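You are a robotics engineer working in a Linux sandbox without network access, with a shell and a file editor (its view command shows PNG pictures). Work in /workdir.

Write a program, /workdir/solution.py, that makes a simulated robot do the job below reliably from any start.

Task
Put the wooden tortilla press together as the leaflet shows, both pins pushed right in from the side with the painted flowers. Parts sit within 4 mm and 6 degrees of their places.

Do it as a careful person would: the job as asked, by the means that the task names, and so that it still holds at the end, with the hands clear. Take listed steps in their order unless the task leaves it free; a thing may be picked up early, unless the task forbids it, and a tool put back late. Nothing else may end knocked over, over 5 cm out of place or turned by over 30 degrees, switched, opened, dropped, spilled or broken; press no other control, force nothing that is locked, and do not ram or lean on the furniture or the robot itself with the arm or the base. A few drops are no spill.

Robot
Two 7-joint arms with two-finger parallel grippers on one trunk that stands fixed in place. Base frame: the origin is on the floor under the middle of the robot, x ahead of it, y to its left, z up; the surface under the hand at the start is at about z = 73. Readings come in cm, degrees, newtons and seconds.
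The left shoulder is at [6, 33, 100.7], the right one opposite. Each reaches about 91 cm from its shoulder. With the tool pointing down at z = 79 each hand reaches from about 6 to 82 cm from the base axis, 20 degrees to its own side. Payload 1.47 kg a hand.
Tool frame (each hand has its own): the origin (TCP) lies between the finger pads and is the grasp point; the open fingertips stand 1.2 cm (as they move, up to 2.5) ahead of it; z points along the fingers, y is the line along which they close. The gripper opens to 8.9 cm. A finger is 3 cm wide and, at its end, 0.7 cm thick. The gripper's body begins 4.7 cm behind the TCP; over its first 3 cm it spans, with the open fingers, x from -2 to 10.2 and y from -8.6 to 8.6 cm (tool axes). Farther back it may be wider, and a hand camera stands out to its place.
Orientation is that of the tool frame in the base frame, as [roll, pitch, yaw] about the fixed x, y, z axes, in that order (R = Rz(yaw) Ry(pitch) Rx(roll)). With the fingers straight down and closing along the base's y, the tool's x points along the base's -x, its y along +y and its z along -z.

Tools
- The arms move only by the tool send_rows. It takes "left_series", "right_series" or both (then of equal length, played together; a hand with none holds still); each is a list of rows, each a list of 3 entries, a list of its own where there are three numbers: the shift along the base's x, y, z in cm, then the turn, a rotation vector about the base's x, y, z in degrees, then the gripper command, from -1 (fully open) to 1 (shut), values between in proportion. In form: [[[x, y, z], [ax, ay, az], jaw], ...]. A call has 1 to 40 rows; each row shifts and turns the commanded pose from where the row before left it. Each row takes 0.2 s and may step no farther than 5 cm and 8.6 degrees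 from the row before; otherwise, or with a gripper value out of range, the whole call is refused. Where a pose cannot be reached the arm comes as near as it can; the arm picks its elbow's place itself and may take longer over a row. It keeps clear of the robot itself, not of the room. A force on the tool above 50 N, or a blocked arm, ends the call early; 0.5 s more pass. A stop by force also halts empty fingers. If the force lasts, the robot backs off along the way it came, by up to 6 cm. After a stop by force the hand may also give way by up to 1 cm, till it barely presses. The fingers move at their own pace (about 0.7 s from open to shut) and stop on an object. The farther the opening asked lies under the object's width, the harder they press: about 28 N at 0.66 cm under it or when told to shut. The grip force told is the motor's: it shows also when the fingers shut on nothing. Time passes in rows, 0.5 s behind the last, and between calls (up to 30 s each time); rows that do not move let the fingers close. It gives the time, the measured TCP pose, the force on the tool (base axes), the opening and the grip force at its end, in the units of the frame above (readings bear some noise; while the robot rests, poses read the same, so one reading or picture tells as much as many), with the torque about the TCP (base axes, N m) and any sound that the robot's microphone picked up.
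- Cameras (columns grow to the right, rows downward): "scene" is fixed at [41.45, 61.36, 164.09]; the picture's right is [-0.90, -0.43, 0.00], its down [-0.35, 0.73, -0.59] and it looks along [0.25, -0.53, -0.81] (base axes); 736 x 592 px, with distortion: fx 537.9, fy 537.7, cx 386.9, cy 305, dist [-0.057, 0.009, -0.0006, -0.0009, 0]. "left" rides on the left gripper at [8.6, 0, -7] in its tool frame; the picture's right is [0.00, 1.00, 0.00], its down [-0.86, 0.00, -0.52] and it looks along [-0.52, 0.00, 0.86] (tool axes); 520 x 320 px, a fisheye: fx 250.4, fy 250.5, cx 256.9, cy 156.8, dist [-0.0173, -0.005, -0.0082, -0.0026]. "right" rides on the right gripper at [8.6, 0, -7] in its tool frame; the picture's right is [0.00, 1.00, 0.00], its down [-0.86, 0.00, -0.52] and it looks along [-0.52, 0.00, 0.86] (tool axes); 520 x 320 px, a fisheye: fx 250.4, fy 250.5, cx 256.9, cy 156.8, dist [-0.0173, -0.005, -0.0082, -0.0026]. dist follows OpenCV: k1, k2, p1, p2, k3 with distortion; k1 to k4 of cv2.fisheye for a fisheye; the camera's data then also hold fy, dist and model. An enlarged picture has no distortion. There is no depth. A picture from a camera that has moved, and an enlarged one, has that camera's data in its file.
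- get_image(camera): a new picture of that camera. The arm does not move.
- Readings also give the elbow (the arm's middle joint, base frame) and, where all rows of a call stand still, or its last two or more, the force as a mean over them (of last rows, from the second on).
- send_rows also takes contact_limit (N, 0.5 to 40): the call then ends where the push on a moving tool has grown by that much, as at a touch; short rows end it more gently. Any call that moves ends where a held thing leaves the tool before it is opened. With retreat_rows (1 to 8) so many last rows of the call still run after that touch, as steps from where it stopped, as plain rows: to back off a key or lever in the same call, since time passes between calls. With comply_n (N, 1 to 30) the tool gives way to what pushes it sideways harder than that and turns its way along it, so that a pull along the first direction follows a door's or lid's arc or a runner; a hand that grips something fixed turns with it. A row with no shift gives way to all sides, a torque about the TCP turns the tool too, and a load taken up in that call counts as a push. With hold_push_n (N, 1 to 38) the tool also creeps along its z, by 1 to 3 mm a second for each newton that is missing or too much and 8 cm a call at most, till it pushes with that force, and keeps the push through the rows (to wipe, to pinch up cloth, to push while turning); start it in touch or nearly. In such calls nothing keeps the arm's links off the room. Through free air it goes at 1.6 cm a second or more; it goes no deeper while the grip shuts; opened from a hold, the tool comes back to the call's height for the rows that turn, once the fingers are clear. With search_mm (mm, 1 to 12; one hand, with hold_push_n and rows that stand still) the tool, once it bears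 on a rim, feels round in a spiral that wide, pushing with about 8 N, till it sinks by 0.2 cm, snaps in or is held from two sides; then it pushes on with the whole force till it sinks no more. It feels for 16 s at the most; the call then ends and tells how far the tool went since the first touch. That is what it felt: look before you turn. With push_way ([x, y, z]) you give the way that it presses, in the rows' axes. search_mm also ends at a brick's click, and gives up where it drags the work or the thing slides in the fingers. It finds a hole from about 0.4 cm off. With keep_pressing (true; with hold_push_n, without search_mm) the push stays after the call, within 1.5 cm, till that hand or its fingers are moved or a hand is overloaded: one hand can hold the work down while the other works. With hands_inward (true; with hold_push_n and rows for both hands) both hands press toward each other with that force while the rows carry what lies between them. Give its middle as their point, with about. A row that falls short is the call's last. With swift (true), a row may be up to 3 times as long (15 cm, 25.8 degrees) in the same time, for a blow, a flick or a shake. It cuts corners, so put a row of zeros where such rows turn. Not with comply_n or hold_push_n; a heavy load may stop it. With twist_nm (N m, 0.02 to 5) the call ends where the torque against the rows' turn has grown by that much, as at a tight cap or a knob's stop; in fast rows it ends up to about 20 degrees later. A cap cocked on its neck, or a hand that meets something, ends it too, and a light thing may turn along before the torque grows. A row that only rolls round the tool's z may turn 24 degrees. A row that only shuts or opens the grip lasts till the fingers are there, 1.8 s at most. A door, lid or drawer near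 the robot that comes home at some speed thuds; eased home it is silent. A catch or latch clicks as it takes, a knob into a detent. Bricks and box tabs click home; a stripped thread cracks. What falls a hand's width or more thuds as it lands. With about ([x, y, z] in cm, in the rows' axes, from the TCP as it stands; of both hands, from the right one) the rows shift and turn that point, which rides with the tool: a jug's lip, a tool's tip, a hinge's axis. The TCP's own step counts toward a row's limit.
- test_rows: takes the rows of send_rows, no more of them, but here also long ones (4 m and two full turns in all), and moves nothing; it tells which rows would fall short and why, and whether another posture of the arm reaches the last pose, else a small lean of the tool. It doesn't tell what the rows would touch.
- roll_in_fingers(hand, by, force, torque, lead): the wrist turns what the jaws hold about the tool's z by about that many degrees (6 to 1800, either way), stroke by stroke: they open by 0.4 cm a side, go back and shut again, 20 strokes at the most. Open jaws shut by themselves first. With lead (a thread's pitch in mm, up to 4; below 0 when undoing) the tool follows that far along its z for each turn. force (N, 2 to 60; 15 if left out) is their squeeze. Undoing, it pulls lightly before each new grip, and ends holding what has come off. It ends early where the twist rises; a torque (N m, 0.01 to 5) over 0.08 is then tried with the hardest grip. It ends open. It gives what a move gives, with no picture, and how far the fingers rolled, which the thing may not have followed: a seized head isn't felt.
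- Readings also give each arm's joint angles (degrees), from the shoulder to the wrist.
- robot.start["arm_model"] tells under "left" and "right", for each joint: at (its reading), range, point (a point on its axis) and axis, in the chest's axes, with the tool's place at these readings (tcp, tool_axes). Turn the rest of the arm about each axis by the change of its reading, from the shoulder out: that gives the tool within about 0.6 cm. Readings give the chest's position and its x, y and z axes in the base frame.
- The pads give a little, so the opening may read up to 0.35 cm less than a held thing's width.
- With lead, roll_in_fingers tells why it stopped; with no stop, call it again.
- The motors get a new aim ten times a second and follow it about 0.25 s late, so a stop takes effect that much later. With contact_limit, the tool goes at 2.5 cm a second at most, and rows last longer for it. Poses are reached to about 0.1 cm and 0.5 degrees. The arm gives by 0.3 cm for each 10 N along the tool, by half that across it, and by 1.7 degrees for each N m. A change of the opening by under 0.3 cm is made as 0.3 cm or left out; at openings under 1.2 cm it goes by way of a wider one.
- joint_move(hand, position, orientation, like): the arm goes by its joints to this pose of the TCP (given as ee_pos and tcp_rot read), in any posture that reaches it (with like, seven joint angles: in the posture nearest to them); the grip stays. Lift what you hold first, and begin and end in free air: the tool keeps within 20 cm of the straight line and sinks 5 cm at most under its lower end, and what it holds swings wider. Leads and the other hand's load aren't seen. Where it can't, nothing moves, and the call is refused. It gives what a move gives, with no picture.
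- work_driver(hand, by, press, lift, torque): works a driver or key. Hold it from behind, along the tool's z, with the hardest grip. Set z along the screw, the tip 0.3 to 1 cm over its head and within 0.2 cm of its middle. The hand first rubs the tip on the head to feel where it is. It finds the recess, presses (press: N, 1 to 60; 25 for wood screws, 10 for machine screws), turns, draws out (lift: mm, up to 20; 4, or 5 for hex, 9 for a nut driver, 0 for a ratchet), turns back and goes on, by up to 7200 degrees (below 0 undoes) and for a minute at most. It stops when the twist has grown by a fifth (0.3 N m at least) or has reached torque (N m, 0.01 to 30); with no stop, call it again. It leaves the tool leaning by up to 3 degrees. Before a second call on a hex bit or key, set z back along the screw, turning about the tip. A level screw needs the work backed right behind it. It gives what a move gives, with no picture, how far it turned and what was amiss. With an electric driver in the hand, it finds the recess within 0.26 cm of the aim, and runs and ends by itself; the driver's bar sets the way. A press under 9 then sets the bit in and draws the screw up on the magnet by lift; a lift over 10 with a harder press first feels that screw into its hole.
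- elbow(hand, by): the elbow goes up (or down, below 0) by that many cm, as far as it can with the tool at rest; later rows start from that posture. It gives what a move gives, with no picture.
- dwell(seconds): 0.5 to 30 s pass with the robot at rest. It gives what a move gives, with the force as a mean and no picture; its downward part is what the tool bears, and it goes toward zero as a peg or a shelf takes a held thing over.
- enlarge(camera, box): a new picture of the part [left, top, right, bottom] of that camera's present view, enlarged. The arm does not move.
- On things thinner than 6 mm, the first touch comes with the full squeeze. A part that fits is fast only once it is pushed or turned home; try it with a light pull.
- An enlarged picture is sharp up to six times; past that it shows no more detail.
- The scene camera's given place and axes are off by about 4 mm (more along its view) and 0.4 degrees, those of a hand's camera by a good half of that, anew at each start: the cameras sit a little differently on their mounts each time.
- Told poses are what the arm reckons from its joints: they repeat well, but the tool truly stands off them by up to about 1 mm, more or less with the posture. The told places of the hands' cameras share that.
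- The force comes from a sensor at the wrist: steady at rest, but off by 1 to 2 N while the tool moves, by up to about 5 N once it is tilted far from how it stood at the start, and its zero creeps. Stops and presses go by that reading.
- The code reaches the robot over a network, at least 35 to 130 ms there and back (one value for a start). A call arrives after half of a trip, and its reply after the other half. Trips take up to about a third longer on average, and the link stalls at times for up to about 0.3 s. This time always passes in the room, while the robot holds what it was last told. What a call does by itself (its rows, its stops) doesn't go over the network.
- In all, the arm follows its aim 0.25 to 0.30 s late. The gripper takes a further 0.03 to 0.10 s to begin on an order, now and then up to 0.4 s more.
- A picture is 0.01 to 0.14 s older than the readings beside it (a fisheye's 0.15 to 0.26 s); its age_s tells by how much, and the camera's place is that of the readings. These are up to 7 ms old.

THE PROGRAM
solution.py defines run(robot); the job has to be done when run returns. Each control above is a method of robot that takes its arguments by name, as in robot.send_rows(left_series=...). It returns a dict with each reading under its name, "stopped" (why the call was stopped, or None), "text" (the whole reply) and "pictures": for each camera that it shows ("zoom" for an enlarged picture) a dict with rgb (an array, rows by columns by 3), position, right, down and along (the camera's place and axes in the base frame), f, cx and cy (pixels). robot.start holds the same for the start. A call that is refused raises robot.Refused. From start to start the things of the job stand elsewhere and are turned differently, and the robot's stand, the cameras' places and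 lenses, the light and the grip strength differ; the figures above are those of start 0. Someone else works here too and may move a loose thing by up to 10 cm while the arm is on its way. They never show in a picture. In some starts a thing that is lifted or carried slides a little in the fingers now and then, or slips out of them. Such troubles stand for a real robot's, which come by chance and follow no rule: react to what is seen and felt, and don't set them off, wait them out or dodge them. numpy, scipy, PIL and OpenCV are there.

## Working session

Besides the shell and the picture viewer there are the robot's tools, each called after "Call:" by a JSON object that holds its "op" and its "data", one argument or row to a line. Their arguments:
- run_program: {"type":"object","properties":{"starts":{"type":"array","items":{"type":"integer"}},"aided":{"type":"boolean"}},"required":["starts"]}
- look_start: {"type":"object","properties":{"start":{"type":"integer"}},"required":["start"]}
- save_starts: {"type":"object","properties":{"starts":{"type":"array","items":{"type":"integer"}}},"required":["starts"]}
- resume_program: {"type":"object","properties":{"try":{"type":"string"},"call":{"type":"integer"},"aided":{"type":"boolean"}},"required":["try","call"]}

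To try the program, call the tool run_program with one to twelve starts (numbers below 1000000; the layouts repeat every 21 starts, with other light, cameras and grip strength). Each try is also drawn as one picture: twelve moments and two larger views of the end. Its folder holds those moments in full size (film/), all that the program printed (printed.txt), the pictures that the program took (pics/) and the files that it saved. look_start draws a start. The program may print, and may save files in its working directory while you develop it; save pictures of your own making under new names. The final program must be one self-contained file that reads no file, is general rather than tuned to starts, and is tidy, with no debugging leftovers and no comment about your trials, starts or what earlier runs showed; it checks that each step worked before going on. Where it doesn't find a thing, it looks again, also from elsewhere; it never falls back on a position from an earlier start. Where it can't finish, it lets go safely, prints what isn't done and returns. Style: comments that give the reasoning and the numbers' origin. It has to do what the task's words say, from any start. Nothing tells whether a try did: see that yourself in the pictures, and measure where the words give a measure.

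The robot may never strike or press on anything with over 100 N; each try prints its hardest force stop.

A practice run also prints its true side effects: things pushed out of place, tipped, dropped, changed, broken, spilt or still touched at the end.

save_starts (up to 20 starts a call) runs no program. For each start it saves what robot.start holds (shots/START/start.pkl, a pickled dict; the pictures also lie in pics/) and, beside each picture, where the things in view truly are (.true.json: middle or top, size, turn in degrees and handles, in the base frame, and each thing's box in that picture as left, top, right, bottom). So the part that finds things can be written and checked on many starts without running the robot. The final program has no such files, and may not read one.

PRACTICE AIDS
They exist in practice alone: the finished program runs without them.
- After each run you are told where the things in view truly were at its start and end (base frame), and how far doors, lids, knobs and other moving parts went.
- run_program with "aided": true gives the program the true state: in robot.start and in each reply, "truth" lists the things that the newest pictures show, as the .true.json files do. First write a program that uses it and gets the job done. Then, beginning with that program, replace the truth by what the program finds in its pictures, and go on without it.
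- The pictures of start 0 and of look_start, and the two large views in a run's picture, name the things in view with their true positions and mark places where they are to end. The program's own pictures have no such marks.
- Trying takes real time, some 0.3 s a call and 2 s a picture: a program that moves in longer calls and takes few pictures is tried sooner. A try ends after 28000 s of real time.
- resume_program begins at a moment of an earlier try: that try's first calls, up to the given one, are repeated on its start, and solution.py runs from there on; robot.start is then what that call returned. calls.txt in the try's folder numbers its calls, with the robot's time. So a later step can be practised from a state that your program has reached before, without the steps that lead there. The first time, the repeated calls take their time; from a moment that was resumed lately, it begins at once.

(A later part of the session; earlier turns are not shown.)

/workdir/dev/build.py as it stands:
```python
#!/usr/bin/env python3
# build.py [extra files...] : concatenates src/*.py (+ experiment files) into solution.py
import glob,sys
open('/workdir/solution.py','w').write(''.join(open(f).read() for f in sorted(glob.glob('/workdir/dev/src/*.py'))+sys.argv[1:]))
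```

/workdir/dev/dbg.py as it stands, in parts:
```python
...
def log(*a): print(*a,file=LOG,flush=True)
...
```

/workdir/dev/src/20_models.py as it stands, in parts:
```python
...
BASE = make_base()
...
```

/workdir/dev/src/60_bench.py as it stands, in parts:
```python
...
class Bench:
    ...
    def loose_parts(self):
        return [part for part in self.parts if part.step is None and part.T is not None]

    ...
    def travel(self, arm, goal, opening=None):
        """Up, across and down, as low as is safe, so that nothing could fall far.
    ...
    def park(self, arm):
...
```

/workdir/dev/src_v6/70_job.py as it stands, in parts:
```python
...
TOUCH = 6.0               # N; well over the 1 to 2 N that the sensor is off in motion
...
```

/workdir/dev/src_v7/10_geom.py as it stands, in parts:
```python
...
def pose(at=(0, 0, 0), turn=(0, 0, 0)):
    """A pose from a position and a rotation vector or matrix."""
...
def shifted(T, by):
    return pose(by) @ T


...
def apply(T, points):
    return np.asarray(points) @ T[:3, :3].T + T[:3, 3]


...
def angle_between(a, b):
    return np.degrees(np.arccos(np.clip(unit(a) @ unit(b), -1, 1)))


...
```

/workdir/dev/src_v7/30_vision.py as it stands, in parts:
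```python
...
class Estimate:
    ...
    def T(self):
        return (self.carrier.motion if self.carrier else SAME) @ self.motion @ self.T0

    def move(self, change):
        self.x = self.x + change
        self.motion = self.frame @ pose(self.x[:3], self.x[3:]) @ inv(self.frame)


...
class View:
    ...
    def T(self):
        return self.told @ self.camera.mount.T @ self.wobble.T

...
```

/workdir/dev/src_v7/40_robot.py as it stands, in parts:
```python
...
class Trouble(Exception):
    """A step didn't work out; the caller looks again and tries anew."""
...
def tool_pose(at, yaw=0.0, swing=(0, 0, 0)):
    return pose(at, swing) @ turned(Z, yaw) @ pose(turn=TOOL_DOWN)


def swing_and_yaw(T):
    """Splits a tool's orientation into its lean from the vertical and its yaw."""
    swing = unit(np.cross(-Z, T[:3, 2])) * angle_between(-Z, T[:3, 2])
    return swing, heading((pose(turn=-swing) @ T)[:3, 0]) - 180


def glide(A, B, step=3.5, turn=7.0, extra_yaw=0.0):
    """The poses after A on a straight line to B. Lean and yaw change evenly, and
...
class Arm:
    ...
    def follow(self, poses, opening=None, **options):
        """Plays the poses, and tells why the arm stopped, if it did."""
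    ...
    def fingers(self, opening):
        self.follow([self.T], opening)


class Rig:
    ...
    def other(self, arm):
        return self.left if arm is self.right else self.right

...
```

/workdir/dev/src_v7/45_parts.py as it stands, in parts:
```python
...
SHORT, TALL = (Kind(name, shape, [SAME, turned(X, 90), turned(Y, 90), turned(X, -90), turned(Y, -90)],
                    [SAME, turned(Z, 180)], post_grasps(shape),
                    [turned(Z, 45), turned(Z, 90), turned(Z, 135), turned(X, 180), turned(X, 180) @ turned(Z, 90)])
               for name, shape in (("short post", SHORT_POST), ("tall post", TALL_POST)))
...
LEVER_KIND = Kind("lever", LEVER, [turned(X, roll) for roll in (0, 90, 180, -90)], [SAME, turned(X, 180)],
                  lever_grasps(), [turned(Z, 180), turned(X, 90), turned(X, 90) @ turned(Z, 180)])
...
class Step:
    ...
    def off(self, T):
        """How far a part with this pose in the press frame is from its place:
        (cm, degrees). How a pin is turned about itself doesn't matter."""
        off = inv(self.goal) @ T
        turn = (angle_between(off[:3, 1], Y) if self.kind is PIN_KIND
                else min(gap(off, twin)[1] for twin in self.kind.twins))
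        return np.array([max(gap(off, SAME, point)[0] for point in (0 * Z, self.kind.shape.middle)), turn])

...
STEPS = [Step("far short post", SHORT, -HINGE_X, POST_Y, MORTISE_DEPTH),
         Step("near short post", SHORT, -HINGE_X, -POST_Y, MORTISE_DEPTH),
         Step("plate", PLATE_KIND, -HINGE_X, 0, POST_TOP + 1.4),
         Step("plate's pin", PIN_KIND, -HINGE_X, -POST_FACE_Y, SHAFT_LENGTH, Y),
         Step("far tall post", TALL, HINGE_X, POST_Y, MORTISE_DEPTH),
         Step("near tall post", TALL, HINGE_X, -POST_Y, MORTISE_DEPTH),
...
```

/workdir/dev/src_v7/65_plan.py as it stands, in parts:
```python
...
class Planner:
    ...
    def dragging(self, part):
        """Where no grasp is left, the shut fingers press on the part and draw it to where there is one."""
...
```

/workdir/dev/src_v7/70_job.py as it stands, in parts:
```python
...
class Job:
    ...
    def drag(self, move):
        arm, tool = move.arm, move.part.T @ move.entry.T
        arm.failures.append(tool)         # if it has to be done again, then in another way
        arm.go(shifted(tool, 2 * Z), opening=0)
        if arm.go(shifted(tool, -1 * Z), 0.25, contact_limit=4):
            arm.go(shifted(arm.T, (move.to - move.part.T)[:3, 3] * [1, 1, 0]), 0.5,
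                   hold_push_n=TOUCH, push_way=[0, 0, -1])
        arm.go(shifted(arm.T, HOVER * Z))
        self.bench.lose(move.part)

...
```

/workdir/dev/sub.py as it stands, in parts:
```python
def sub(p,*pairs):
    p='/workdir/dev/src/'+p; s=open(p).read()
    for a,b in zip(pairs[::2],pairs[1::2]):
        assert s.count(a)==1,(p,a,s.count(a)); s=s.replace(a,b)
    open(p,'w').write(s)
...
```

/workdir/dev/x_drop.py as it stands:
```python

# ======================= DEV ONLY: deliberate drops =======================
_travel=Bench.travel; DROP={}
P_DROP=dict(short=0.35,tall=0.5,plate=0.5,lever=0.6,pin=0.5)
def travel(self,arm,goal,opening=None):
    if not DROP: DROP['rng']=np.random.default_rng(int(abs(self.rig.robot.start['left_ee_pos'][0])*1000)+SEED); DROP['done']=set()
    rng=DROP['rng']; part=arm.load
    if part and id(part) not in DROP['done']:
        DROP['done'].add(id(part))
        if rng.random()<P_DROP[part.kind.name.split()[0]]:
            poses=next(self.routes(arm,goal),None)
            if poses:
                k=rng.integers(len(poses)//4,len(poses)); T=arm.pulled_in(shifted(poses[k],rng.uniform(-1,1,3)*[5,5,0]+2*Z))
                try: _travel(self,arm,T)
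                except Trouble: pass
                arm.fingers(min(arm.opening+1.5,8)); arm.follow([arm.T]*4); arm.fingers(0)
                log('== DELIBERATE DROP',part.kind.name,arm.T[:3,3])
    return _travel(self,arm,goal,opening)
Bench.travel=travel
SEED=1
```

View /workdir/dev/o.png

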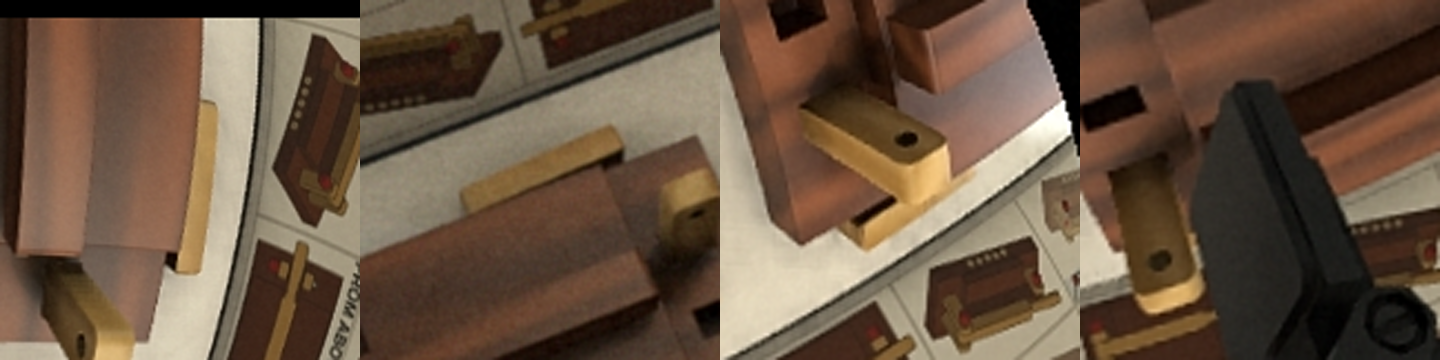

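```bash
cd /workdir && export OMP_NUM_THREADS=1 OPENBLAS_NUM_THREADS=1; (timeout 560 python3 dev/mc.py "range(0,120)" > /tmp/a.txt &  timeout 560 python3 dev/mc.py "range(120,240)" > /tmp/b.txt; wait); cat /tmp/a.txt /tmp/b.txt | wc -l; grep -h "FAIL\|DRAG" /tmp/a.txt /tmp/b.txt | cut -c1-150; grep -c '\*' /tmp/a.txt /tmp/b.txt
```

```text
240
ok   2 s18 far tall p [26.7  9.1 -1.9] x75 up[-0.45 -0.89 -0.  ]: taDRAG>R8 ta*>R14 ta>R7 taR0 20s
ok   3 s18 near tall  [16.7  4.  -2.5] x70 up[-0.  1. -0.]: taDRAG>R6 ta*>R14 ta>L7 taR0 15s
ok   8 s16 near short [ 7.5 14.1 -2.5] x85 up[-0. -1.  0.]: shDRAG>R12 shDRAG>R9 shDRAG>R9 sh*>R16 sh>L7 shL0 29s
ok   12 s1 far tall p [26.6  1.5 -1.8] x72 up[0.32 0.95 0.05]: taDRAG>R-2 ta>R13 ta>L9 taR2 17s
ok   29 s2 near tall  [17.2  5.5 -2. ] x71 up[0.19 0.98 0.04]: taDRAG>R-2 taL5 14s
ok   113 s4 lever [  0.4 -11.7  -2.1] x54 up[ 0. -0.  1.]: leDRAG>L-4 leR1 11s
ok   134 s18 near tall  [16.7  0.4 -2.5] x66 up[ 0.  1. -0.]: taDRAG>R6 ta*>R13 ta>R7 taR0 17s
ok   139 s11 lever [  1.7 -11.8  -2.1] x54 up[ 0. -0.  1.]: leDRAG>L-4 leR1 11s
ok   145 s17 far short  [-1.3 11.6 -2.5] x77 up[-0.  1. -0.]: shDRAG>R2 sh>R14 sh>R7 shL0 10s
ok   205 s0 near tall  [18.   4.8 -2. ] x75 up[ 0.37  0.93 -0.  ]: taDRAG>R7 taDRAG>R7 ta*>L12 ta>L7 taR0 28s
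ok   209 s7 far tall p [18.2 -0.5 -2. ] x65 up[ 0.43  0.9  -0.  ]: taDRAG>R7 taDRAG>R-3 ta>L12 ta>L7 taR0 30s
/tmp/a.txt:28
/tmp/b.txt:34
```

```bash
cd /workdir && cat > dev/x_drag.py <<'E'

# ======================= DEV ONLY: forced drags =======================
P_DROP.update(short=0,tall=1,plate=0,lever=0,pin=0)
_next=Planner.next_move; DRAGGED=set()
def next_move(self,step):
    for part in self.bench.loose_parts():
        if part.kind is step.kind and part.kind not in DRAGGED and (part.kind is LEVER_KIND or (part.kind is TALL and abs(part.T[2,2])<.5)):
            DRAGGED.add(part.kind); m=self.dragging(part)
            if m:
                log('== FORCED DRAG',part.kind.name,m.arm.name,apply(part.T,part.shape.middle),'by',(m.to-part.T)[:3,3],'tilt %.0f'%angle_between((m.part.T@m.entry.T)[:3,2],-Z)); return m
    return _next(self,step)
Planner.next_move=next_move
E
python3 dev/build.py dev/dbg.py dev/x_drop.py dev/x_drag.py
```

```text
(no output)
```

Call:
{"op": "run_program", "data": {
  "starts": [8,18,4],
  "aided": true
}}

```text
start 8: the program ran to its end; ended at 1115 s after 712 calls; force stops 0; side effects: none; picture: runs/026_start8/film.png
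truly, at the start (base frame, cm): short post middle [64.5, -21.9, 77.6], turned -121.0 degrees; short post middle [87.6, -35.2, 73.9], turned 84.0 degrees; tall post middle [77.1, -32.1, 79.0], turned -12.0 degrees; tall post middle [77.8, -3.5, 79.0], turned -6.0 degrees; wooden press plate middle [68.0, 28.8, 76.3], turned -119.0 degrees; wooden press lever middle [47.9, 4.1, 75.2], turned 77.0 degrees; press pin middle [54.1, -20.3, 75.6], turned -90.0 degrees; press pin middle [54.1, -27.3, 75.6], turned -90.0 degrees; wooden press base middle [65.7, -0.2, 75.6], turned -90.0 degrees; press board middle [63.7, -0.2, 74.3], turned -90.0 degrees
truly, at the end (base frame, cm): short post middle [68.2, 11.1, 78.5], turned -90.0 degrees; short post middle [63.2, 11.1, 78.5], turned 90.0 degrees; tall post middle [68.3, -11.5, 79.9], turned -90.0 degrees; tall post middle [63.1, -11.5, 79.9], turned 90.0 degrees; wooden press plate middle [65.8, 2.1, 79.7], turned -90.0 degrees; wooden press lever middle [65.8, 1.9, 83.4], turned -90.0 degrees; press pin middle [65.1, 11.1, 80.6], turned -90.0 degrees; press pin middle [65.1, -11.5, 83.3], turned -90.0 degrees; coconut bar middle [39.0, 69.1, 73.9], turned -175.0 degrees; milk fudge middle [53.0, 70.1, 73.9], turned 176.0 degrees
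truly, parts that move: pink gift box right inner wall turns from 90 (shut) to 0 (open) degrees: 0 at the start, 0 to 0 on the way, 0 at the end; pink gift box right lid wing turns from 90 (shut) to 0 (open) degrees: 0 at the start, 0 to 0 on the way, 0 at the end; pink gift box right back ear turns from 90 (shut) to 0 (open) degrees: 0 at the start, 0 to 0 on the way, 0 at the end; pink gift box right wall top turns from 90 (shut) to 0 (open) degrees: 0 at the start, 0 to 0 on the way, 0 at the end
Trying again: the tall post has slipped out.
Trying again: the tall post has slipped out.
The press is together.

start 18: the program ran to its end; ended at 1137 s after 686 calls; force stops 0; side effects: none; picture: runs/026_start18/film.png
truly, at the start (base frame, cm): short post middle [77.5, -6.5, 77.6], turned 102.0 degrees; short post middle [69.6, -43.8, 77.6], turned -86.0 degrees; tall post middle [74.5, -40.3, 79.0], turned -36.0 degrees; tall post middle [75.2, -30.2, 79.0], turned -90.0 degrees; wooden press plate middle [61.7, 22.3, 76.3], turned 107.0 degrees; wooden press lever middle [43.2, -21.8, 74.6], turned -85.0 degrees; press pin middle [54.1, -30.3, 75.6], turned -90.0 degrees; press pin middle [54.1, -37.3, 75.6], turned -90.0 degrees; wooden press base middle [65.7, -10.2, 75.6], turned -90.0 degrees; press board middle [63.7, -10.2, 74.3], turned -90.0 degrees
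truly, at the end (base frame, cm): short post middle [63.2, 1.1, 78.5], turned 90.0 degrees; short post middle [68.2, 1.1, 78.5], turned -90.0 degrees; tall post middle [63.2, -21.5, 79.9], turned -90.0 degrees; tall post middle [68.3, -21.5, 79.9], turned -90.0 degrees; wooden press plate middle [65.8, -7.9, 79.7], turned -90.0 degrees; wooden press lever middle [65.7, -8.0, 83.4], turned -89.0 degrees; press pin middle [65.1, -21.5, 83.3], turned -90.0 degrees; press pin middle [65.1, 1.1, 80.6], turned -90.0 degrees; coconut bar middle [39.0, 59.1, 73.9], turned -175.0 degrees; pink gift box right inner wall middle [42.0, 66.8, 73.1], turned to 0.0 degrees (shut 90.0, open 0.0); milk fudge middle [53.0, 60.1, 73.9], turned 176.0 degrees; pink gift box right outer wall middle [42.0, 72.4, 73.1], turned to -0.0 degrees (shut 90.0, open 0.0)
truly, parts that move: pink gift box right lid wing turns from 90 (shut) to 0 (open) degrees: 0 at the start, 0 to 0 on the way, 0 at the end; pink gift box right inner wall turns from 90 (shut) to 0 (open) degrees: 0 at the start, 0 to 0 on the way, 0 at the end; pink gift box right back ear turns from 90 (shut) to 0 (open) degrees: 0 at the start, 0 to 0 on the way, 0 at the end; pink gift box right wall top turns from 90 (shut) to 0 (open) degrees: 0 at the start, 0 to 0 on the way, 0 at the end; pink gift box right outer wall turns from 90 (shut) to 0 (open) degrees: -0 at the start, -0 to -0 on the way, -0 at the end; pink gift box right front ear turns from 90 (shut) to 0 (open) degrees: -0 at the start, -0 to -0 on the way, -0 at the end; pink gift box tuck flap turns from 90 (shut) to 0 (open) degrees: -0 at the start, -0 to -0 on the way, -0 at the end
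Trying again: the tall post has slipped out.
Trying again: the tall post has slipped out.
The press is together.

start 4: the program ran to its end; ended at 1541 s after 929 calls; force stops 0; side effects: none; picture: runs/026_start4/film.png
truly, at the start (base frame, cm): short post middle [67.7, -25.2, 77.6], turned -90.0 degrees; short post middle [63.0, -26.3, 77.6], turned 105.0 degrees; tall post middle [63.4, -35.0, 79.0], turned -14.0 degrees; tall post middle [71.8, -24.2, 79.0], turned -47.0 degrees; wooden press plate middle [64.0, 22.0, 76.3], turned 17.0 degrees; wooden press lever middle [46.9, -7.5, 75.2], turned -66.0 degrees; press pin middle [54.1, -25.3, 75.6], turned -90.0 degrees; press pin middle [54.1, -32.3, 75.6], turned -90.0 degrees; wooden press base middle [65.7, -5.2, 75.6], turned -90.0 degrees; press board middle [63.7, -5.2, 74.3], turned -90.0 degrees
truly, at the end (base frame, cm): short post middle [63.2, 6.1, 78.5], turned 90.0 degrees; short post middle [68.2, 6.1, 78.5], turned -90.0 degrees; tall post middle [63.2, -16.5, 79.9], turned 90.0 degrees; tall post middle [68.3, -16.5, 79.9], turned -90.0 degrees; wooden press plate middle [65.8, -2.9, 79.7], turned -90.0 degrees; wooden press lever middle [65.8, -3.0, 83.4], turned -89.0 degrees; press pin middle [65.1, 6.1, 80.6], turned -90.0 degrees; press pin middle [65.2, -16.5, 83.3], turned -90.0 degrees; coconut bar middle [39.0, 64.1, 73.9], turned -175.0 degrees; pink gift box right inner wall middle [42.0, 71.8, 73.1], turned to 0.0 degrees (shut 90.0, open 0.0); milk fudge middle [53.0, 65.1, 73.9], turned 176.0 degrees; pink gift box right outer wall middle [42.0, 77.4, 73.1], turned to -0.0 degrees (shut 90.0, open 0.0)
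truly, parts that move: pink gift box right inner wall turns from 90 (shut) to 0 (open) degrees: 0 at the start, 0 to 0 on the way, 0 at the end; pink gift box right wall top turns from 90 (shut) to 0 (open) degrees: 0 at the start, 0 to 0 on the way, 0 at the end; pink gift box right front ear turns from 90 (shut) to 0 (open) degrees: -0 at the start, -0 to -0 on the way, -0 at the end; pink gift box right outer wall turns from 90 (shut) to 0 (open) degrees: -0 at the start, -0 to -0 on the way, -0 at the end; pink gift box right lid wing turns from 90 (shut) to 0 (open) degrees: 0 at the start, 0 to 0 on the way, 0 at the end; pink gift box right back ear turns from 90 (shut) to 0 (open) degrees: 0 at the start, 0 to 0 on the way, 0 at the end
Trying again: the left arm stopped on its way: stopped in row 4 (left hand): the held thing left the tool; the commanded pose is now the measured one.
Trying again: the tall post has slipped out.
Trying again: the tall post has slipped out.
Trying again: the left arm stopped on its way: stopped in row 19 (left hand): the held thing left the tool; the commanded pose is now the measured one.
Trying again: the tall post has slipped out.
The press is together.
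```

```bash
cd /workdir && for r in 026_start8 026_start18 026_start4; do echo "### $r"; grep -n "FORCED DRAG" -A48 runs/$r/log.txt | grep "FORCED\|hold_push\|'contact_limit': 4\|== survey\|  tall post \[\|  lever \[" | cut -c1-175; done; python3 dev/sumry.py runs/026_start4 | cut -c1-150
```

```text
### 026_start8
268:== FORCED DRAG tall post right [ 68.51 -17.54  75.33] by [9. 0. 0.] tilt 15
273-   #400 t644 send_rows r n14 {'contact_limit': 4} at [ 69.41 -17.63  79.15] F [-0.3  0.4  0.2] M [ 0.06 -0.05 -0.01] w 0.0 J [  2  40  14  97 -17  32  26] STOP stopped in 
274-   #401 t649 send_rows r n19 {'hold_push_n': 6.0, 'push_way': [0, 0, -1]} at [ 78.42 -17.71  78.42] F [-3.2 -0.8  6.8] M [0.   0.09 0.  ] w 0.0 J [  4  58  13  64 -16  45 
306-== survey 4 base [65.67 -0.15 77.29] -89.8 d044_surv.jpg
307-   tall post [ 79.31 -25.23  78.99] tilt 0 sup 0.89 err [ 0.11  0.07 -0.01]
308-   tall post [ 76.72 -17.27  74.77] tilt 90 sup 0.56 err [ 0.02  0.13 -0.03]
309-   lever [47.85  4.11 75.18] tilt 180 sup 0.81 err [-0.05  0.01 -0.02]
390:== FORCED DRAG lever left [47.85  4.11 75.18] by [-9.  0.  0.] tilt 0
400-   #587 t930 send_rows l n13 {'contact_limit': 4} at [47.66  4.08 78.88] F [-0.2  0.7  0.2] M [-0.1  -0.02  0.01] w 0.0 J [   0   27   36  119  -25   41 -128] STOP stopped
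401-   #588 t935 send_rows l n19 {'hold_push_n': 6.0, 'push_way': [0, 0, -1]} at [38.7   4.1  76.71] F [-0.2  0.5  0.4] M [-0.07 -0.03  0.01] w 0.0 J [   1   20   39  135  -24
426-== survey 5 base [65.69 -0.17 77.29] -89.7 d067_surv.jpg
427-   lever [44.5   3.9  74.94] tilt 161 sup 0.35 err [-0.    0.    0.04]
### 026_start18
175:== FORCED DRAG tall post right [ 59.98 -28.88  75.72] by [ 5.2 -3.   0. ] tilt 0
180-   #275 t459 send_rows r n13 {'contact_limit': 4} at [ 59.97 -28.87  79.63] F [-0.1  0.3  0. ] M [-0.05 -0.01  0.  ] w 0.0 J [-14  28  19 111 -12  42  12] STOP stopped in 
181-   #276 t462 send_rows r n14 {'hold_push_n': 6.0, 'push_way': [0, 0, -1]} at [ 65.14 -31.85  78.16] F [-3.3  2.1  5.8] M [-0.05  0.1  -0.03] w 0.0 J [-14  38  17  98 -13  
210-== survey 3 base [ 65.66 -10.21  77.42] -90.1 d033_surv.jpg
211-   tall post [ 60.98 -29.24  74.9 ] tilt 90 sup 0.63 err [-0.02  0.06  0.1 ]
212-   tall post [ 75.14 -30.19  79.12] tilt 0 sup 0.86 err [-0.06  0.01  0.12]
213-   lever [ 43.11 -21.78  74.8 ] tilt 7 sup 0.80 err [-0.09  0.02  0.2 ]
369:== FORCED DRAG lever right [ 43.11 -21.78  74.8 ] by [-9.  0.  0.] tilt 0
374-   #556 t934 send_rows r n14 {'contact_limit': 4} at [ 43.2  -21.7   78.57] F [ 0.2 -0.4  1.6] M [-0.08  0.06 -0.02] w 0.0 J [  9   5   8 146  -2  29  19] STOP stopped in 
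375-   #557 t938 send_rows r n19 {'hold_push_n': 6.0, 'push_way': [0, 0, -1]} at [ 34.13 -21.76  75.72] F [0.3 0.3 0. ] M [-0.04  0.06 -0.01] w 0.0 J [ 12  -2  11 163   1  20 
404-== survey 5 base [ 65.67 -10.25  77.42] -90.0 d063_surv.jpg
405-   lever [ 42.54 -21.82  74.41] tilt 0 sup 0.33 err [-0.06 -0.02  0.11]
### 026_start4
232:== FORCED DRAG tall post right [ 77.13 -17.64  77.06] by [ 1.5 -2.6  0. ] tilt 15
238-   #365 t614 send_rows r n14 {'contact_limit': 4} at [ 77.71 -18.65  80.65] F [ 0.4 -1.8  1.7] M [ 0.18 -0.03  0.05] w 0.0 J [  -4   55   24   70  -27   44 -109] STOP stop
239-   #366 t616 send_rows r n8 {'hold_push_n': 6.0, 'push_way': [0, 0, -1]} at [ 79.13 -21.41  79.71] F [ 0.1 -1.7  1.1] M [0.21 0.04 0.06] w 0.0 J [  -6   58   24   66  -27 
268-== survey 4 base [65.76 -5.23 77.32] -90.3 d041_surv.jpg
270-   tall post [ 71.8  -24.24  79.02] tilt 0 sup 0.90 err [ 0.   -0.04  0.02]
271-   tall post [ 77.14 -17.64  77.1 ] tilt 114 sup 0.53 err [-0.06 -0.04  0.1 ]
272-   lever [46.96 -7.55 75.21] tilt 180 sup 0.85 err [ 0.06 -0.05  0.01]
530:== FORCED DRAG lever left [46.96 -7.55 75.21] by [-9.  0.  0.] tilt 0
540-   #801 t1368 send_rows l n13 {'contact_limit': 4} at [46.99 -7.64 78.99] F [-0.2  0.4  0.4] M [-0.02 -0.08  0.02] w 0.0 J [  18   38   31  101  -25   48 -119] STOP stoppe
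541-   #802 t1373 send_rows l n20 {'hold_push_n': 6.0, 'push_way': [0, 0, -1]} at [37.83 -7.58 77.79] F [-0.4  0.2  0.1] M [-0.01 -0.09  0.03] w 0.0 J [  20   30   34  117  -2
566-== survey 8 base [65.74 -5.2  77.32] -90.2 d081_surv.jpg
568-   lever [41.91 -7.78 74.77] tilt 7 sup 0.37 err [0.01 0.02 0.07]
##### runs/026_start4
== survey 1  | m0 sup 1.00 b1.00 F0 c0  
far short p sh r  1.5 w1.8 f 20 | m5 sup 0.89 b0.76 F4 c0   off0.07/0.2
near short  sh r  1.3 w3.0 f 10 | m4 sup 0.89 b0.75 F3 c0   off0.03/0.3
plate       pl l  0.6 w3.0 f  5 | m0 sup 1.00 b1.00 F5 c1   !! Trying again: the left arm stopped on its way: stopped in row 4 (le
== survey 2  | m0 sup 1.00 b1.00 F0 c0  
plate       pl l  0.6 w3.0 f  5 | m3 sup 0.66 b0.51 F5 c0   off0.07/0.2
plate's pin pi r  1.5 w2.3 f  0 | m4 sup 0.74 b0.52 F3 c0   off0.12/0.4
far tall po ta r  0.1 w1.8 f 10 | m0 sup 1.00 b1.00 F1 c0  
== DELIBERAT | m0 sup 1.00 b1.00 F2 c0   !! Trying again: the tall post has slipped out.
== survey 3  | m0 sup 1.00 b1.00 F0 c0  
== FORCED DR | m0 sup 1.00 b1.00 F3 c1  
== survey 4  | m0 sup 1.00 b1.00 F0 c0  
far tall po ta r  0.1 w1.8 f 10 | m0 sup 1.00 b1.00 F2 c0  
== DELIBERAT | m0 sup 1.00 b1.00 F3 c0   !! Trying again: the tall post has slipped out.
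== survey 5  | m0 sup 1.00 b1.00 F0 c0  
far tall po ta r 12.5 w4.0 s  0 | m0 sup 1.00 b1.00 F2 c1  
far tall po ta l  7.1 w3.0 s 40 | m0 sup 1.00 b1.00 F3 c1   !! Trying again: the left arm stopped on its way: stopped in row 19 (l
== survey 6  | m0 sup 1.00 b1.00 F0 c0  
far tall po ta r  8.9 w3.0 s 40 | m0 sup 1.00 b1.00 F3 c1  
far tall po ta r  0.1 w1.8 f 10 | m3 sup 0.91 b0.57 F5 c0   off0.07/0.6
near tall p ta r 12.8 w3.0 s 17 | m0 sup 1.00 b1.00 F2 c0  
near tall p ta r 12.9 w3.0 s 17 | m0 sup 1.00 b1.00 F3 c1  
near tall p ta l  7.3 w3.0 s 40 | m0 sup 1.00 b1.00 F3 c1   !! Trying again: the tall post has slipped out.
== survey 7  | m0 sup 1.00 b1.00 F0 c0  
near tall p ta r  0.3 w1.8 f 10 | m3 sup 0.91 b0.61 F5 c0   off0.06/0.4
== FORCED DR | m0 sup 1.00 b1.00 F3 c1  
== survey 8  | m0 sup 1.00 b1.00 F0 c0  
lever       le r  1.3 w3.0 f 14 | m3 sup 0.83 b0.64 F4 c0   off0.06/0.1
lever's pin pi r  1.7 w2.3 f  0 | m5 sup 0.69 b0.61 F2 c0   off0.06/0.3
```

```bash
cd /workdir && grep -n "tall post left cost 7" -A22 runs/026_start4/log.txt | cut -c1-215 | sed 's/ M \[[^]]*\]//' | grep -v "confirm" | head -50
```

```text
341:== far tall post: tall post left cost 7.1 w3.0 from [49.56 11.83 74.8 ] to [51.33 14.86 82.52] stopover tilt 40
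342-   #523 t910 send_rows r n40 {} at [ 31.08 -48.02 103.02] F [ 0.2 -1.8  2. ] w 4.33 J [-34 -32 -22 140  28  84  67]  
343-   #524 t911 send_rows r n2 {} at [ 31.09 -47.99 103.02] F [ 0.  -1.9  2.2] w 4.33 J [-34 -32 -22 140  28  84  67]  
344-   #525 t912 send_rows r n1 {} at [ 31.09 -47.99 103.02] F [ 0.1 -1.8  1.9] w 8.88 J [-34 -32 -22 140  28  84  67]  
345-   #527 t919 send_rows l n29 {} at [48.63 10.25 84.04] F [-0.5  1.5  0.3] w 4.28 J [-75 -44 112 120   2  48 100]  
346-   #528 t920 elbow l n0 {'hand': 'left', 'by': 25} at [48.65 10.26 84.04] F [-0.4  1.5  0. ] w 4.28 J [-104  -24  145  119  -32   55  124]  left hand out of reach, approached as far as the 
348-  close [49.82 12.07 74.8 ] up [-0.  1. -0.] sup 0.95 moved [ 0.1  -0.   -0.34  0.    0.12  0.  ] err [ 0.17  0.1  -0.  ]
349-   #531 t921 send_rows l n2 {} at [48.91 10.42 83.01] F [-0.7  1.3  0.2] w 4.28 J [-104  -26  145  119  -31   53  124]  
350-   #532 t925 send_rows l n5 {'contact_limit': 6.0} at [48.85 10.44 77.04] F [-0.6  1.5  0.2] w 4.28 J [-108  -33  148  119  -31   46  127]  
351-   #533 t926 send_rows l n1 {} at [48.84 10.45 77.02] F [-0.5  1.3  0.2] w 3.0 J [-108  -33  148  119  -31   46  127]  
352-   #534 t928 send_rows l n4 {} at [48.89 10.5  81.11] F [-0.4  1.5 -0.3] w 3.0 J [-105  -28  145  119  -31   51  124]  
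353-  load d051_load.jpg sup 0.86/31 [ 0.02  0.05 -0.11 -0.02  0.3   0.07] err [0.12 0.09 0.13]
354-  picked slip [ 0.02  0.05 -0.11 -0.02  0.3   0.07]
355-   #538 t932 send_rows l n39 {} at [49.2  12.   87.84] F [-0.2  1.3  0.2] w 0.0 J [-107  -11  148  128  -51   51   38] STOP stopped in row 19 (left hand): the held thing left the tool; the 
356-!! Trying again: the left arm stopped on its way: stopped in row 19 (left hand): the held thing left the tool; the commanded pose is now the measured one.
357-   #540 t941 send_rows l n40 {} at [ 31.04  48.   102.95] F [ 0.   0.1 -0.1] w 0.0 J [-157   75  122  142  -18   78  114]  
358-   #541 t942 send_rows l n1 {} at [ 31.04  47.99 102.94] F [0.2 0.1 0.1] w 0.0 J [-157   75  122  142  -18   78  114]  
359-   #542 t943 elbow l n0 {'hand': 'left', 'by': 25} at [ 31.04  48.01 102.96] F [0.  0.  0.1] w 0.0 J [-174   53  129  142    4   75   92]  left hand out of reach, approached as far as the arm 
360-   #543 t944 send_rows l n1 {} at [ 31.03  48.02 102.96] F [0.1 0.3 0. ] w 8.85 J [-174   53  129  142    3   75   92]  
361-   #545 t953 send_rows l n40 {} at [ 38.06  30.03 102.97] F [0.1 0.1 0. ] w 8.85 J [-92  75 132 134 -48 100 -58]  
362-   #546 t956 send_rows l n11 {} at [ 39.48  26.37 100.09] F [-0.1  0.3  0.1] w 8.85 J [-76  76 126 130 -54 106 -97]  
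363-   #547 t958 elbow l n0 {'hand': 'left', 'by': 25} at [ 39.5   26.35 100.09] F [-0.1  0.2  0.1] w 8.85 J [-139   29  155  136  -12   71 -138]  left hand out of reach, approached as far as t
--
452:== near tall post: tall post left cost 7.3 w3.0 from [51.34 18.36 74.8 ] to [51.33 14.86 82.52] stopover tilt 40
453-   #675 t1159 send_rows r n40 {} at [ 31.54 -46.17 103.12] F [ 0.  -1.1  2.8] w 4.28 J [-26 -36 -26 143  26  81  66]  
454-   #676 t1160 send_rows r n4 {} at [ 30.99 -47.89 103.05] F [ 0.4 -1.6  2.6] w 4.28 J [-27 -34 -27 141  26  82  70]  
455-   #677 t1161 elbow r n0 {'hand': 'right', 'by': 25} at [ 30.98 -47.91 103.06] F [ 0.  -1.5  2.5] w 4.28 J [-33 -32 -23 141  28  83  67]  right hand out of reach, approached as far as the a
456-   #678 t1163 send_rows r n1 {} at [ 30.99 -47.91 103.06] F [ 0.2 -1.5  2.5] w 8.88 J [-33 -32 -23 141  28  83  67]  
457-   #680 t1172 send_rows l n40 {} at [51.23 20.37 90.38] F [ 0.4  0.  -0.2] w 4.28 J [-79  82  95 126 -51  61 -50]  
458-   #681 t1173 send_rows l n4 {} at [51.19 20.32 84.05] F [ 0.3 -0.1  0. ] w 4.28 J [-78  85  87 128 -57  56 -52]  
459-   #682 t1175 elbow l n0 {'hand': 'left', 'by': 25} at [51.22 20.37 84.07] F [ 0.3 -0.1 -0.2] w 4.28 J [ -40   18   43  130   42   45 -122]  
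461-  close [51.5  18.56 74.8 ] up [0. 1. 0.] sup 0.97 moved [-0.16 -0.    0.21 -0.   -0.19 -0.  ] err [ 0.17  0.06 -0.  ]
462-   #685 t1177 send_rows l n2 {} at [51.5  20.4  82.99] F [ 0.3 -0.1  0. ] w 4.28 J [ -39   20   42  129   41   44 -121]  
463-   #686 t1180 send_rows l n5 {'contact_limit': 6.0} at [51.51 20.49 77.04] F [ 0.4 -0.1 -0.2] w 4.28 J [ -37   30   40  128   39   36 -125]  
464-   #687 t1181 send_rows l n1 {} at [51.47 20.49 77.04] F [ 0.3 -0.1 -0.1] w 3.0 J [ -37   30   40  129   39   35 -125]  
465-   #688 t1182 send_rows l n4 {} at [51.55 20.4  81.08] F [ 0.4 -0.1 -0.7] w 3.0 J [ -39   23   42  129   40   41 -123]  
466-  load d068_load.jpg sup 0.96/41 [ 0.13 -0.01 -0.07 -0.13  0.01  0.14] err [0.07 0.06 0.11]
467-  picked slip [ 0.13 -0.01 -0.07 -0.13  0.01  0.14]
468-   #692 t1188 send_rows l n25 {} at [49.54 13.86 87.89] F [-0.8  1.2 -0.2] w 3.0 J [-57 -41  93 144 -23  17 -85]  
469-   #693 t1190 elbow l n0 {'hand': 'left', 'by': 25} at [49.54 13.79 88.  ] F [-0.8  1.2 -0.2] w 3.0 J [-74 -10 111 138 -69  39 -54]  left hand out of reach, approached as far as the arm can
470-  load d069_load.jpg sup 0.95/46 [ 0.14  0.08  0.03 -0.03  0.42  0.17] err [-0.05 -0.01 -0.02]
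471-   #696 t1191 send_rows l n2 {} at [49.48 13.77 86.98] F [-0.8  1.2  0.2] w 2.92 J [-75 -14 112 139 -68  36 -53]  
472-   #697 t1192 send_rows l n19 {'contact_limit': 4} at [49.48 13.72 86.87] F [-0.8  1.1  0.2] w 0.0 J [-75 -14 112 139 -68  36 -53] STOP stopped in row 1 (left hand): the held thing left the
473-!! Trying again: the tall post has slipped out.
474-   #699 t1200 send_rows l n40 {} at [ 36.11  38.22 103.06] F [-0.3  0.1 -0.2] w 0.0 J [-136   90  134  155  -46   72   72]  
```

```bash
cd /workdir && python3 - <<'E'
import sys; sys.path.insert(0,'/workdir/dev')
from sub import *
sub('70_job.py',
"""            arm.go(shifted(arm.T, (move.to - move.part.T)[:3, 3] * [1, 1, 0]), 0.5,
                   hold_push_n=TOUCH, push_way=[0, 0, -1])
""",
"""            # The push takes a second to build up; without it the fingers would slide off.
            end = shifted(arm.T, (move.to - move.part.T)[:3, 3] * [1, 1, 0])
            arm.follow([arm.T] * 7 + glide(arm.T, end, 0.4), hold_push_n=TOUCH, push_way=[0, 0, -1])
""")
E
cat > dev/x_base.py <<'E'

# ======================= DEV ONLY: shoves the base while a part is on its way =======================
_install=Job.install; SH={}
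def install(self,move):
    if not SH:
        rng=SH['rng']=np.random.default_rng(int(abs(self.rig.robot.start['left_ee_pos'][0])*1000)+1); SH['at']={int(rng.choice([0,1])),int(rng.choice([2,3,4,5,6,7]))}
    k=STEPS.index(move.step); b=self.bench
    if k in SH['at']:
        SH['at'].discard(k); rng=SH['rng']; arm=self.rig.other(move.arm)
        b.travel(move.arm,shifted(move.arm.park@pose(),[8,-10*move.arm.side,0]) if False else tool_pose((42,38*move.arm.side,98),swing_and_yaw(move.arm.T)[1]))
        at=apply(b.press,(-12*arm.side,-6.9,0)); tool=tool_pose(at+2.6*Z,90*arm.side if k>1 else 0,(0,0,0))
        by=np.r_[rng.uniform(-2.5,1),rng.choice([-1,1])*rng.uniform(1.5,4),0]
        b.travel(arm,shifted(tool,9*Z),0); arm.go(shifted(tool,-1*Z),0.5,contact_limit=4)
        arm.follow([arm.T]*7+glide(arm.T,shifted(arm.T,by),0.4),hold_push_n=28,push_way=[0,0,-1]); arm.go(shifted(arm.T,9*Z)); b.park(arm)
        log('== SHOVED BASE by',by)
    return _install(self,move)
Job.install=install
E
cat > dev/x_begun.py <<'E'

# ======================= DEV ONLY: lets parts go half-way in =======================
_go=Arm.go; BG={}
def go(self,T,step=1.5,**o):
    if not BG: BG['rng']=np.random.default_rng(int(abs(self.rig.robot.start['left_ee_pos'][0])*1000)+1); BG['done']=set()
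    p=self.load; rng=BG['rng']
    if p and step==0.3 and id(p) not in BG['done']:
        BG['done'].add(id(p))
        if rng.random()<(.3 if p.kind in(SHORT,TALL) else .7):
            s=rng.uniform(.1,.8); _go(self,shifted(self.T,s*(T-self.T)[:3,3]),step,**o)
            self.fingers(self.opening+1.3); _go(self,shifted(self.T,7*Z)); self.fingers(0)
            log('== LET GO',p.kind.name,'%.2f'%s); raise Trouble('let go')
    return _go(self,T,step,**o)
Arm.go=go
E
python3 dev/build.py dev/dbg.py dev/x_begun.py
```

```text
(no output)
```

Call:
{"op": "run_program", "data": {
  "starts": [6,2,15],
  "aided": true
}}

```text
start 6: the program ran to its end; ended at 799 s after 526 calls; force stops 0; side effects: none; picture: runs/027_start6/film.png
truly, at the start (base frame, cm): short post middle [63.7, -18.7, 77.6], turned -69.0 degrees; short post middle [63.0, -36.3, 77.6], turned 100.0 degrees; tall post middle [69.6, -35.4, 79.0], turned -102.0 degrees; tall post middle [78.3, -13.5, 79.0], turned -119.0 degrees; wooden press plate middle [63.6, 31.3, 76.3], turned 140.0 degrees; wooden press lever middle [49.7, -0.9, 75.2], turned -107.0 degrees; press pin middle [54.1, -20.3, 75.6], turned -90.0 degrees; press pin middle [54.1, -27.3, 75.6], turned -90.0 degrees; wooden press base middle [65.7, -0.2, 75.6], turned -90.0 degrees; press board middle [63.7, -0.2, 74.3], turned -90.0 degrees
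truly, at the end (base frame, cm): short post middle [68.2, 11.1, 78.5], turned -90.0 degrees; short post middle [63.2, 11.1, 78.5], turned -90.0 degrees; tall post middle [68.3, -11.5, 79.9], turned 90.0 degrees; tall post middle [63.1, -11.5, 79.9], turned 90.0 degrees; wooden press plate middle [65.8, 2.1, 79.7], turned -90.0 degrees; wooden press lever middle [65.8, 1.9, 83.4], turned -89.0 degrees; press pin middle [65.1, 11.1, 80.6], turned -90.0 degrees; press pin middle [65.1, -11.5, 83.4], turned -90.0 degrees; coconut bar middle [39.0, 69.1, 73.9], turned -175.0 degrees; milk fudge middle [53.0, 70.1, 73.9], turned 176.0 degrees
truly, parts that move: pink gift box right inner wall turns from 90 (shut) to 0 (open) degrees: 0 at the start, 0 to 0 on the way, 0 at the end; pink gift box right lid wing turns from 90 (shut) to 0 (open) degrees: 0 at the start, 0 to 0 on the way, 0 at the end; pink gift box right back ear turns from 90 (shut) to 0 (open) degrees: 0 at the start, 0 to 0 on the way, 0 at the end; pink gift box right wall top turns from 90 (shut) to 0 (open) degrees: 0 at the start, 0 to 0 on the way, 0 at the end
Trying again: let go.
Trying again: let go.
The press is together.

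start 2: the program ran to its end; ended at 899 s after 575 calls; force stops 0; side effects: none; picture: runs/027_start2/film.png
truly, at the start (base frame, cm): short post middle [71.3, -8.6, 77.6], turned 6.0 degrees; short post middle [66.5, -25.9, 77.6], turned -13.0 degrees; tall post middle [71.0, -22.1, 79.0], turned 12.0 degrees; tall post middle [79.0, -4.6, 79.0], turned -69.0 degrees; wooden press plate middle [67.0, 40.4, 76.3], turned 67.0 degrees; wooden press lever middle [38.5, 15.6, 74.3], turned -81.0 degrees; press pin middle [54.1, -10.3, 75.6], turned -90.0 degrees; press pin middle [54.1, -17.3, 75.6], turned -90.0 degrees; wooden press base middle [65.7, 9.8, 75.6], turned -90.0 degrees; press board middle [63.7, 9.8, 74.3], turned -90.0 degrees
truly, at the end (base frame, cm): short post middle [68.2, 21.1, 78.5], turned 90.0 degrees; short post middle [63.2, 21.1, 78.5], turned -90.0 degrees; tall post middle [68.3, -1.5, 79.9], turned 91.0 degrees; tall post middle [63.2, -1.5, 79.9], turned -90.0 degrees; wooden press plate middle [65.8, 12.1, 79.7], turned -90.0 degrees; wooden press lever middle [65.8, 11.9, 83.4], turned -89.0 degrees; press pin middle [65.1, 21.1, 80.6], turned -90.0 degrees; press pin middle [65.2, -1.6, 83.3], turned -90.0 degrees; coconut bar middle [39.0, 79.1, 73.9], turned -175.0 degrees
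Trying again: let go.
Trying again: let go.
Trying again: let go.
The press is together.

start 15: the program ran to its end; ended at 1008 s after 644 calls; force stops 0; side effects: none; picture: runs/027_start15/film.png
truly, at the start (base frame, cm): short post middle [70.9, -28.3, 77.6], turned -162.0 degrees; short post middle [63.9, -40.8, 77.6], turned -97.0 degrees; tall post middle [76.7, -45.9, 79.0], turned -2.0 degrees; tall post middle [79.5, -16.8, 79.0], turned -104.0 degrees; wooden press plate middle [68.8, 22.1, 76.3], turned -104.0 degrees; wooden press lever middle [47.1, -12.4, 75.2], turned 75.0 degrees; press pin middle [54.1, -30.3, 75.6], turned -90.0 degrees; press pin middle [54.1, -37.3, 75.6], turned -90.0 degrees
truly, at the end (base frame, cm): short post middle [63.2, 1.1, 78.5], turned -90.0 degrees; short post middle [68.2, 1.1, 78.5], turned 90.0 degrees; tall post middle [68.2, -21.5, 79.9], turned -90.0 degrees; tall post middle [63.2, -21.5, 79.9], turned 90.0 degrees; wooden press plate middle [65.7, -7.9, 79.7], turned -90.0 degrees; wooden press lever middle [65.7, -8.1, 83.4], turned -90.0 degrees; press pin middle [65.2, -21.5, 83.3], turned -90.0 degrees; press pin middle [65.1, 1.1, 80.6], turned -90.0 degrees; coconut bar middle [39.0, 59.1, 73.9], turned -175.0 degrees; pink gift box right inner wall middle [42.0, 66.8, 73.1], turned to 0.0 degrees (shut 90.0, open 0.0); milk fudge middle [53.0, 60.1, 73.9], turned 176.0 degrees; pink gift box right outer wall middle [42.0, 72.4, 73.1], turned to -0.0 degrees (shut 90.0, open 0.0)
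truly, parts that move: pink gift box right lid wing turns from 90 (shut) to 0 (open) degrees: 0 at the start, 0 to 0 on the way, 0 at the end; pink gift box right inner wall turns from 90 (shut) to 0 (open) degrees: 0 at the start, 0 to 0 on the way, 0 at the end; pink gift box right back ear turns from 90 (shut) to 0 (open) degrees: 0 at the start, 0 to 0 on the way, 0 at the end; pink gift box right wall top turns from 90 (shut) to 0 (open) degrees: 0 at the start, 0 to 0 on the way, 0 at the end; pink gift box right front ear turns from 90 (shut) to 0 (open) degrees: -0 at the start, -0 to -0 on the way, -0 at the end; pink gift box right outer wall turns from 90 (shut) to 0 (open) degrees: -0 at the start, -0 to -0 on the way, -0 at the end; pink gift box tuck flap turns from 90 (shut) to 0 (open) degrees: -0 at the start, -0 to -0 on the way, -0 at the end
Trying again: let go.
Trying again: let go.
Trying again: the right arm stopped on its way: stopped in row 5 (right hand): the held thing left the tool; the commanded pose is now the measured one.
Trying again: let go.
Trying again: let go.
The press is together.
```

```bash
cd /workdir && for r in 027_start6 027_start2 027_start15; do echo "### $r"; grep "^== " runs/$r/log.txt | sed 's/ from.*final/ f/; s/ from.*stopover/ s/; s/base \[.*//' | cut -c4-60 | tr '\n' ';'; echo; done; python3 dev/build.py dev/dbg.py dev/x_base.py
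```

```text
### 027_start6
survey 1 ;far short post: short post left cost 1.4 w1.8 f tilt 20;near short post: short post right cost 1.2 w1.8 f tilt 20;plate: plate left cost 0.2 w3.0 f tilt 0;plate's pin: pin right cost 1.3 w2.3 f tilt 0;LET GO pin 0.65;survey 2 ;plate's pin: pin right cost 1.1 w2.3 f tilt 18;far tall post: tall post right cost 0.1 w1.8 f tilt 10;near tall post: tall post right cost 1.6 w1.8 f tilt 20;lever: lever right cost 0.5 w3.0 f tilt 0;lever's pin: pin right cost 1.7 w2.3 f tilt 0;LET GO pin 0.52;survey 3 ;lever's pin: pin left cost 0.8 w2.3 f tilt 17;
### 027_start2
survey 1 ;far short post: short post left cost 1.5 w1.8 f tilt 30;near short post: short post right cost 3.1 w1.8 s tilt 10;near short post: short post left cost 0.3 w1.8 f tilt 10;plate: plate left cost 0.2 w3.0 f tilt 0;LET GO plate 0.68;survey 2 ;plate: plate left cost 0.3 w3.0 f tilt 5;plate's pin: pin left cost 0.9 w2.3 f tilt 10;far tall post: tall post right cost 0.8 w1.8 f tilt 10;LET GO tall post 0.20;survey 3 ;near tall post: tall post right cost 3.0 w3.0 f tilt 20;lever: lever left cost 0.7 w3.0 f tilt 0;LET GO lever 0.68;survey 4 ;lever's pin: pin left cost 1.1 w2.3 f tilt 5;
### 027_start15
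survey 1 ;far short post: short post right cost 0.7 w1.8 f tilt 20;near short post: short post right cost 0.3 w1.8 f tilt 10;LET GO short post 0.58;survey 2 ;plate: plate left cost 1.3 w3.0 f tilt 15;LET GO plate 0.63;survey 3 ;plate's pin: pin right cost 1.7 w2.3 f tilt 0;far tall post: tall post right cost 0.4 w1.8 f tilt 10;near tall post: tall post right cost 2.2 w3.0 f tilt 20;survey 4 ;near tall post: tall post right cost 2.2 w3.0 f tilt 20;lever: lever right cost 0.6 w3.0 f tilt 0;LET GO lever 0.34;survey 5 ;lever's pin: pin right cost 1.7 w2.3 f tilt 0;LET GO pin 0.72;survey 6 ;lever's pin: pin right cost 0.9 w2.3 f tilt 11;
```

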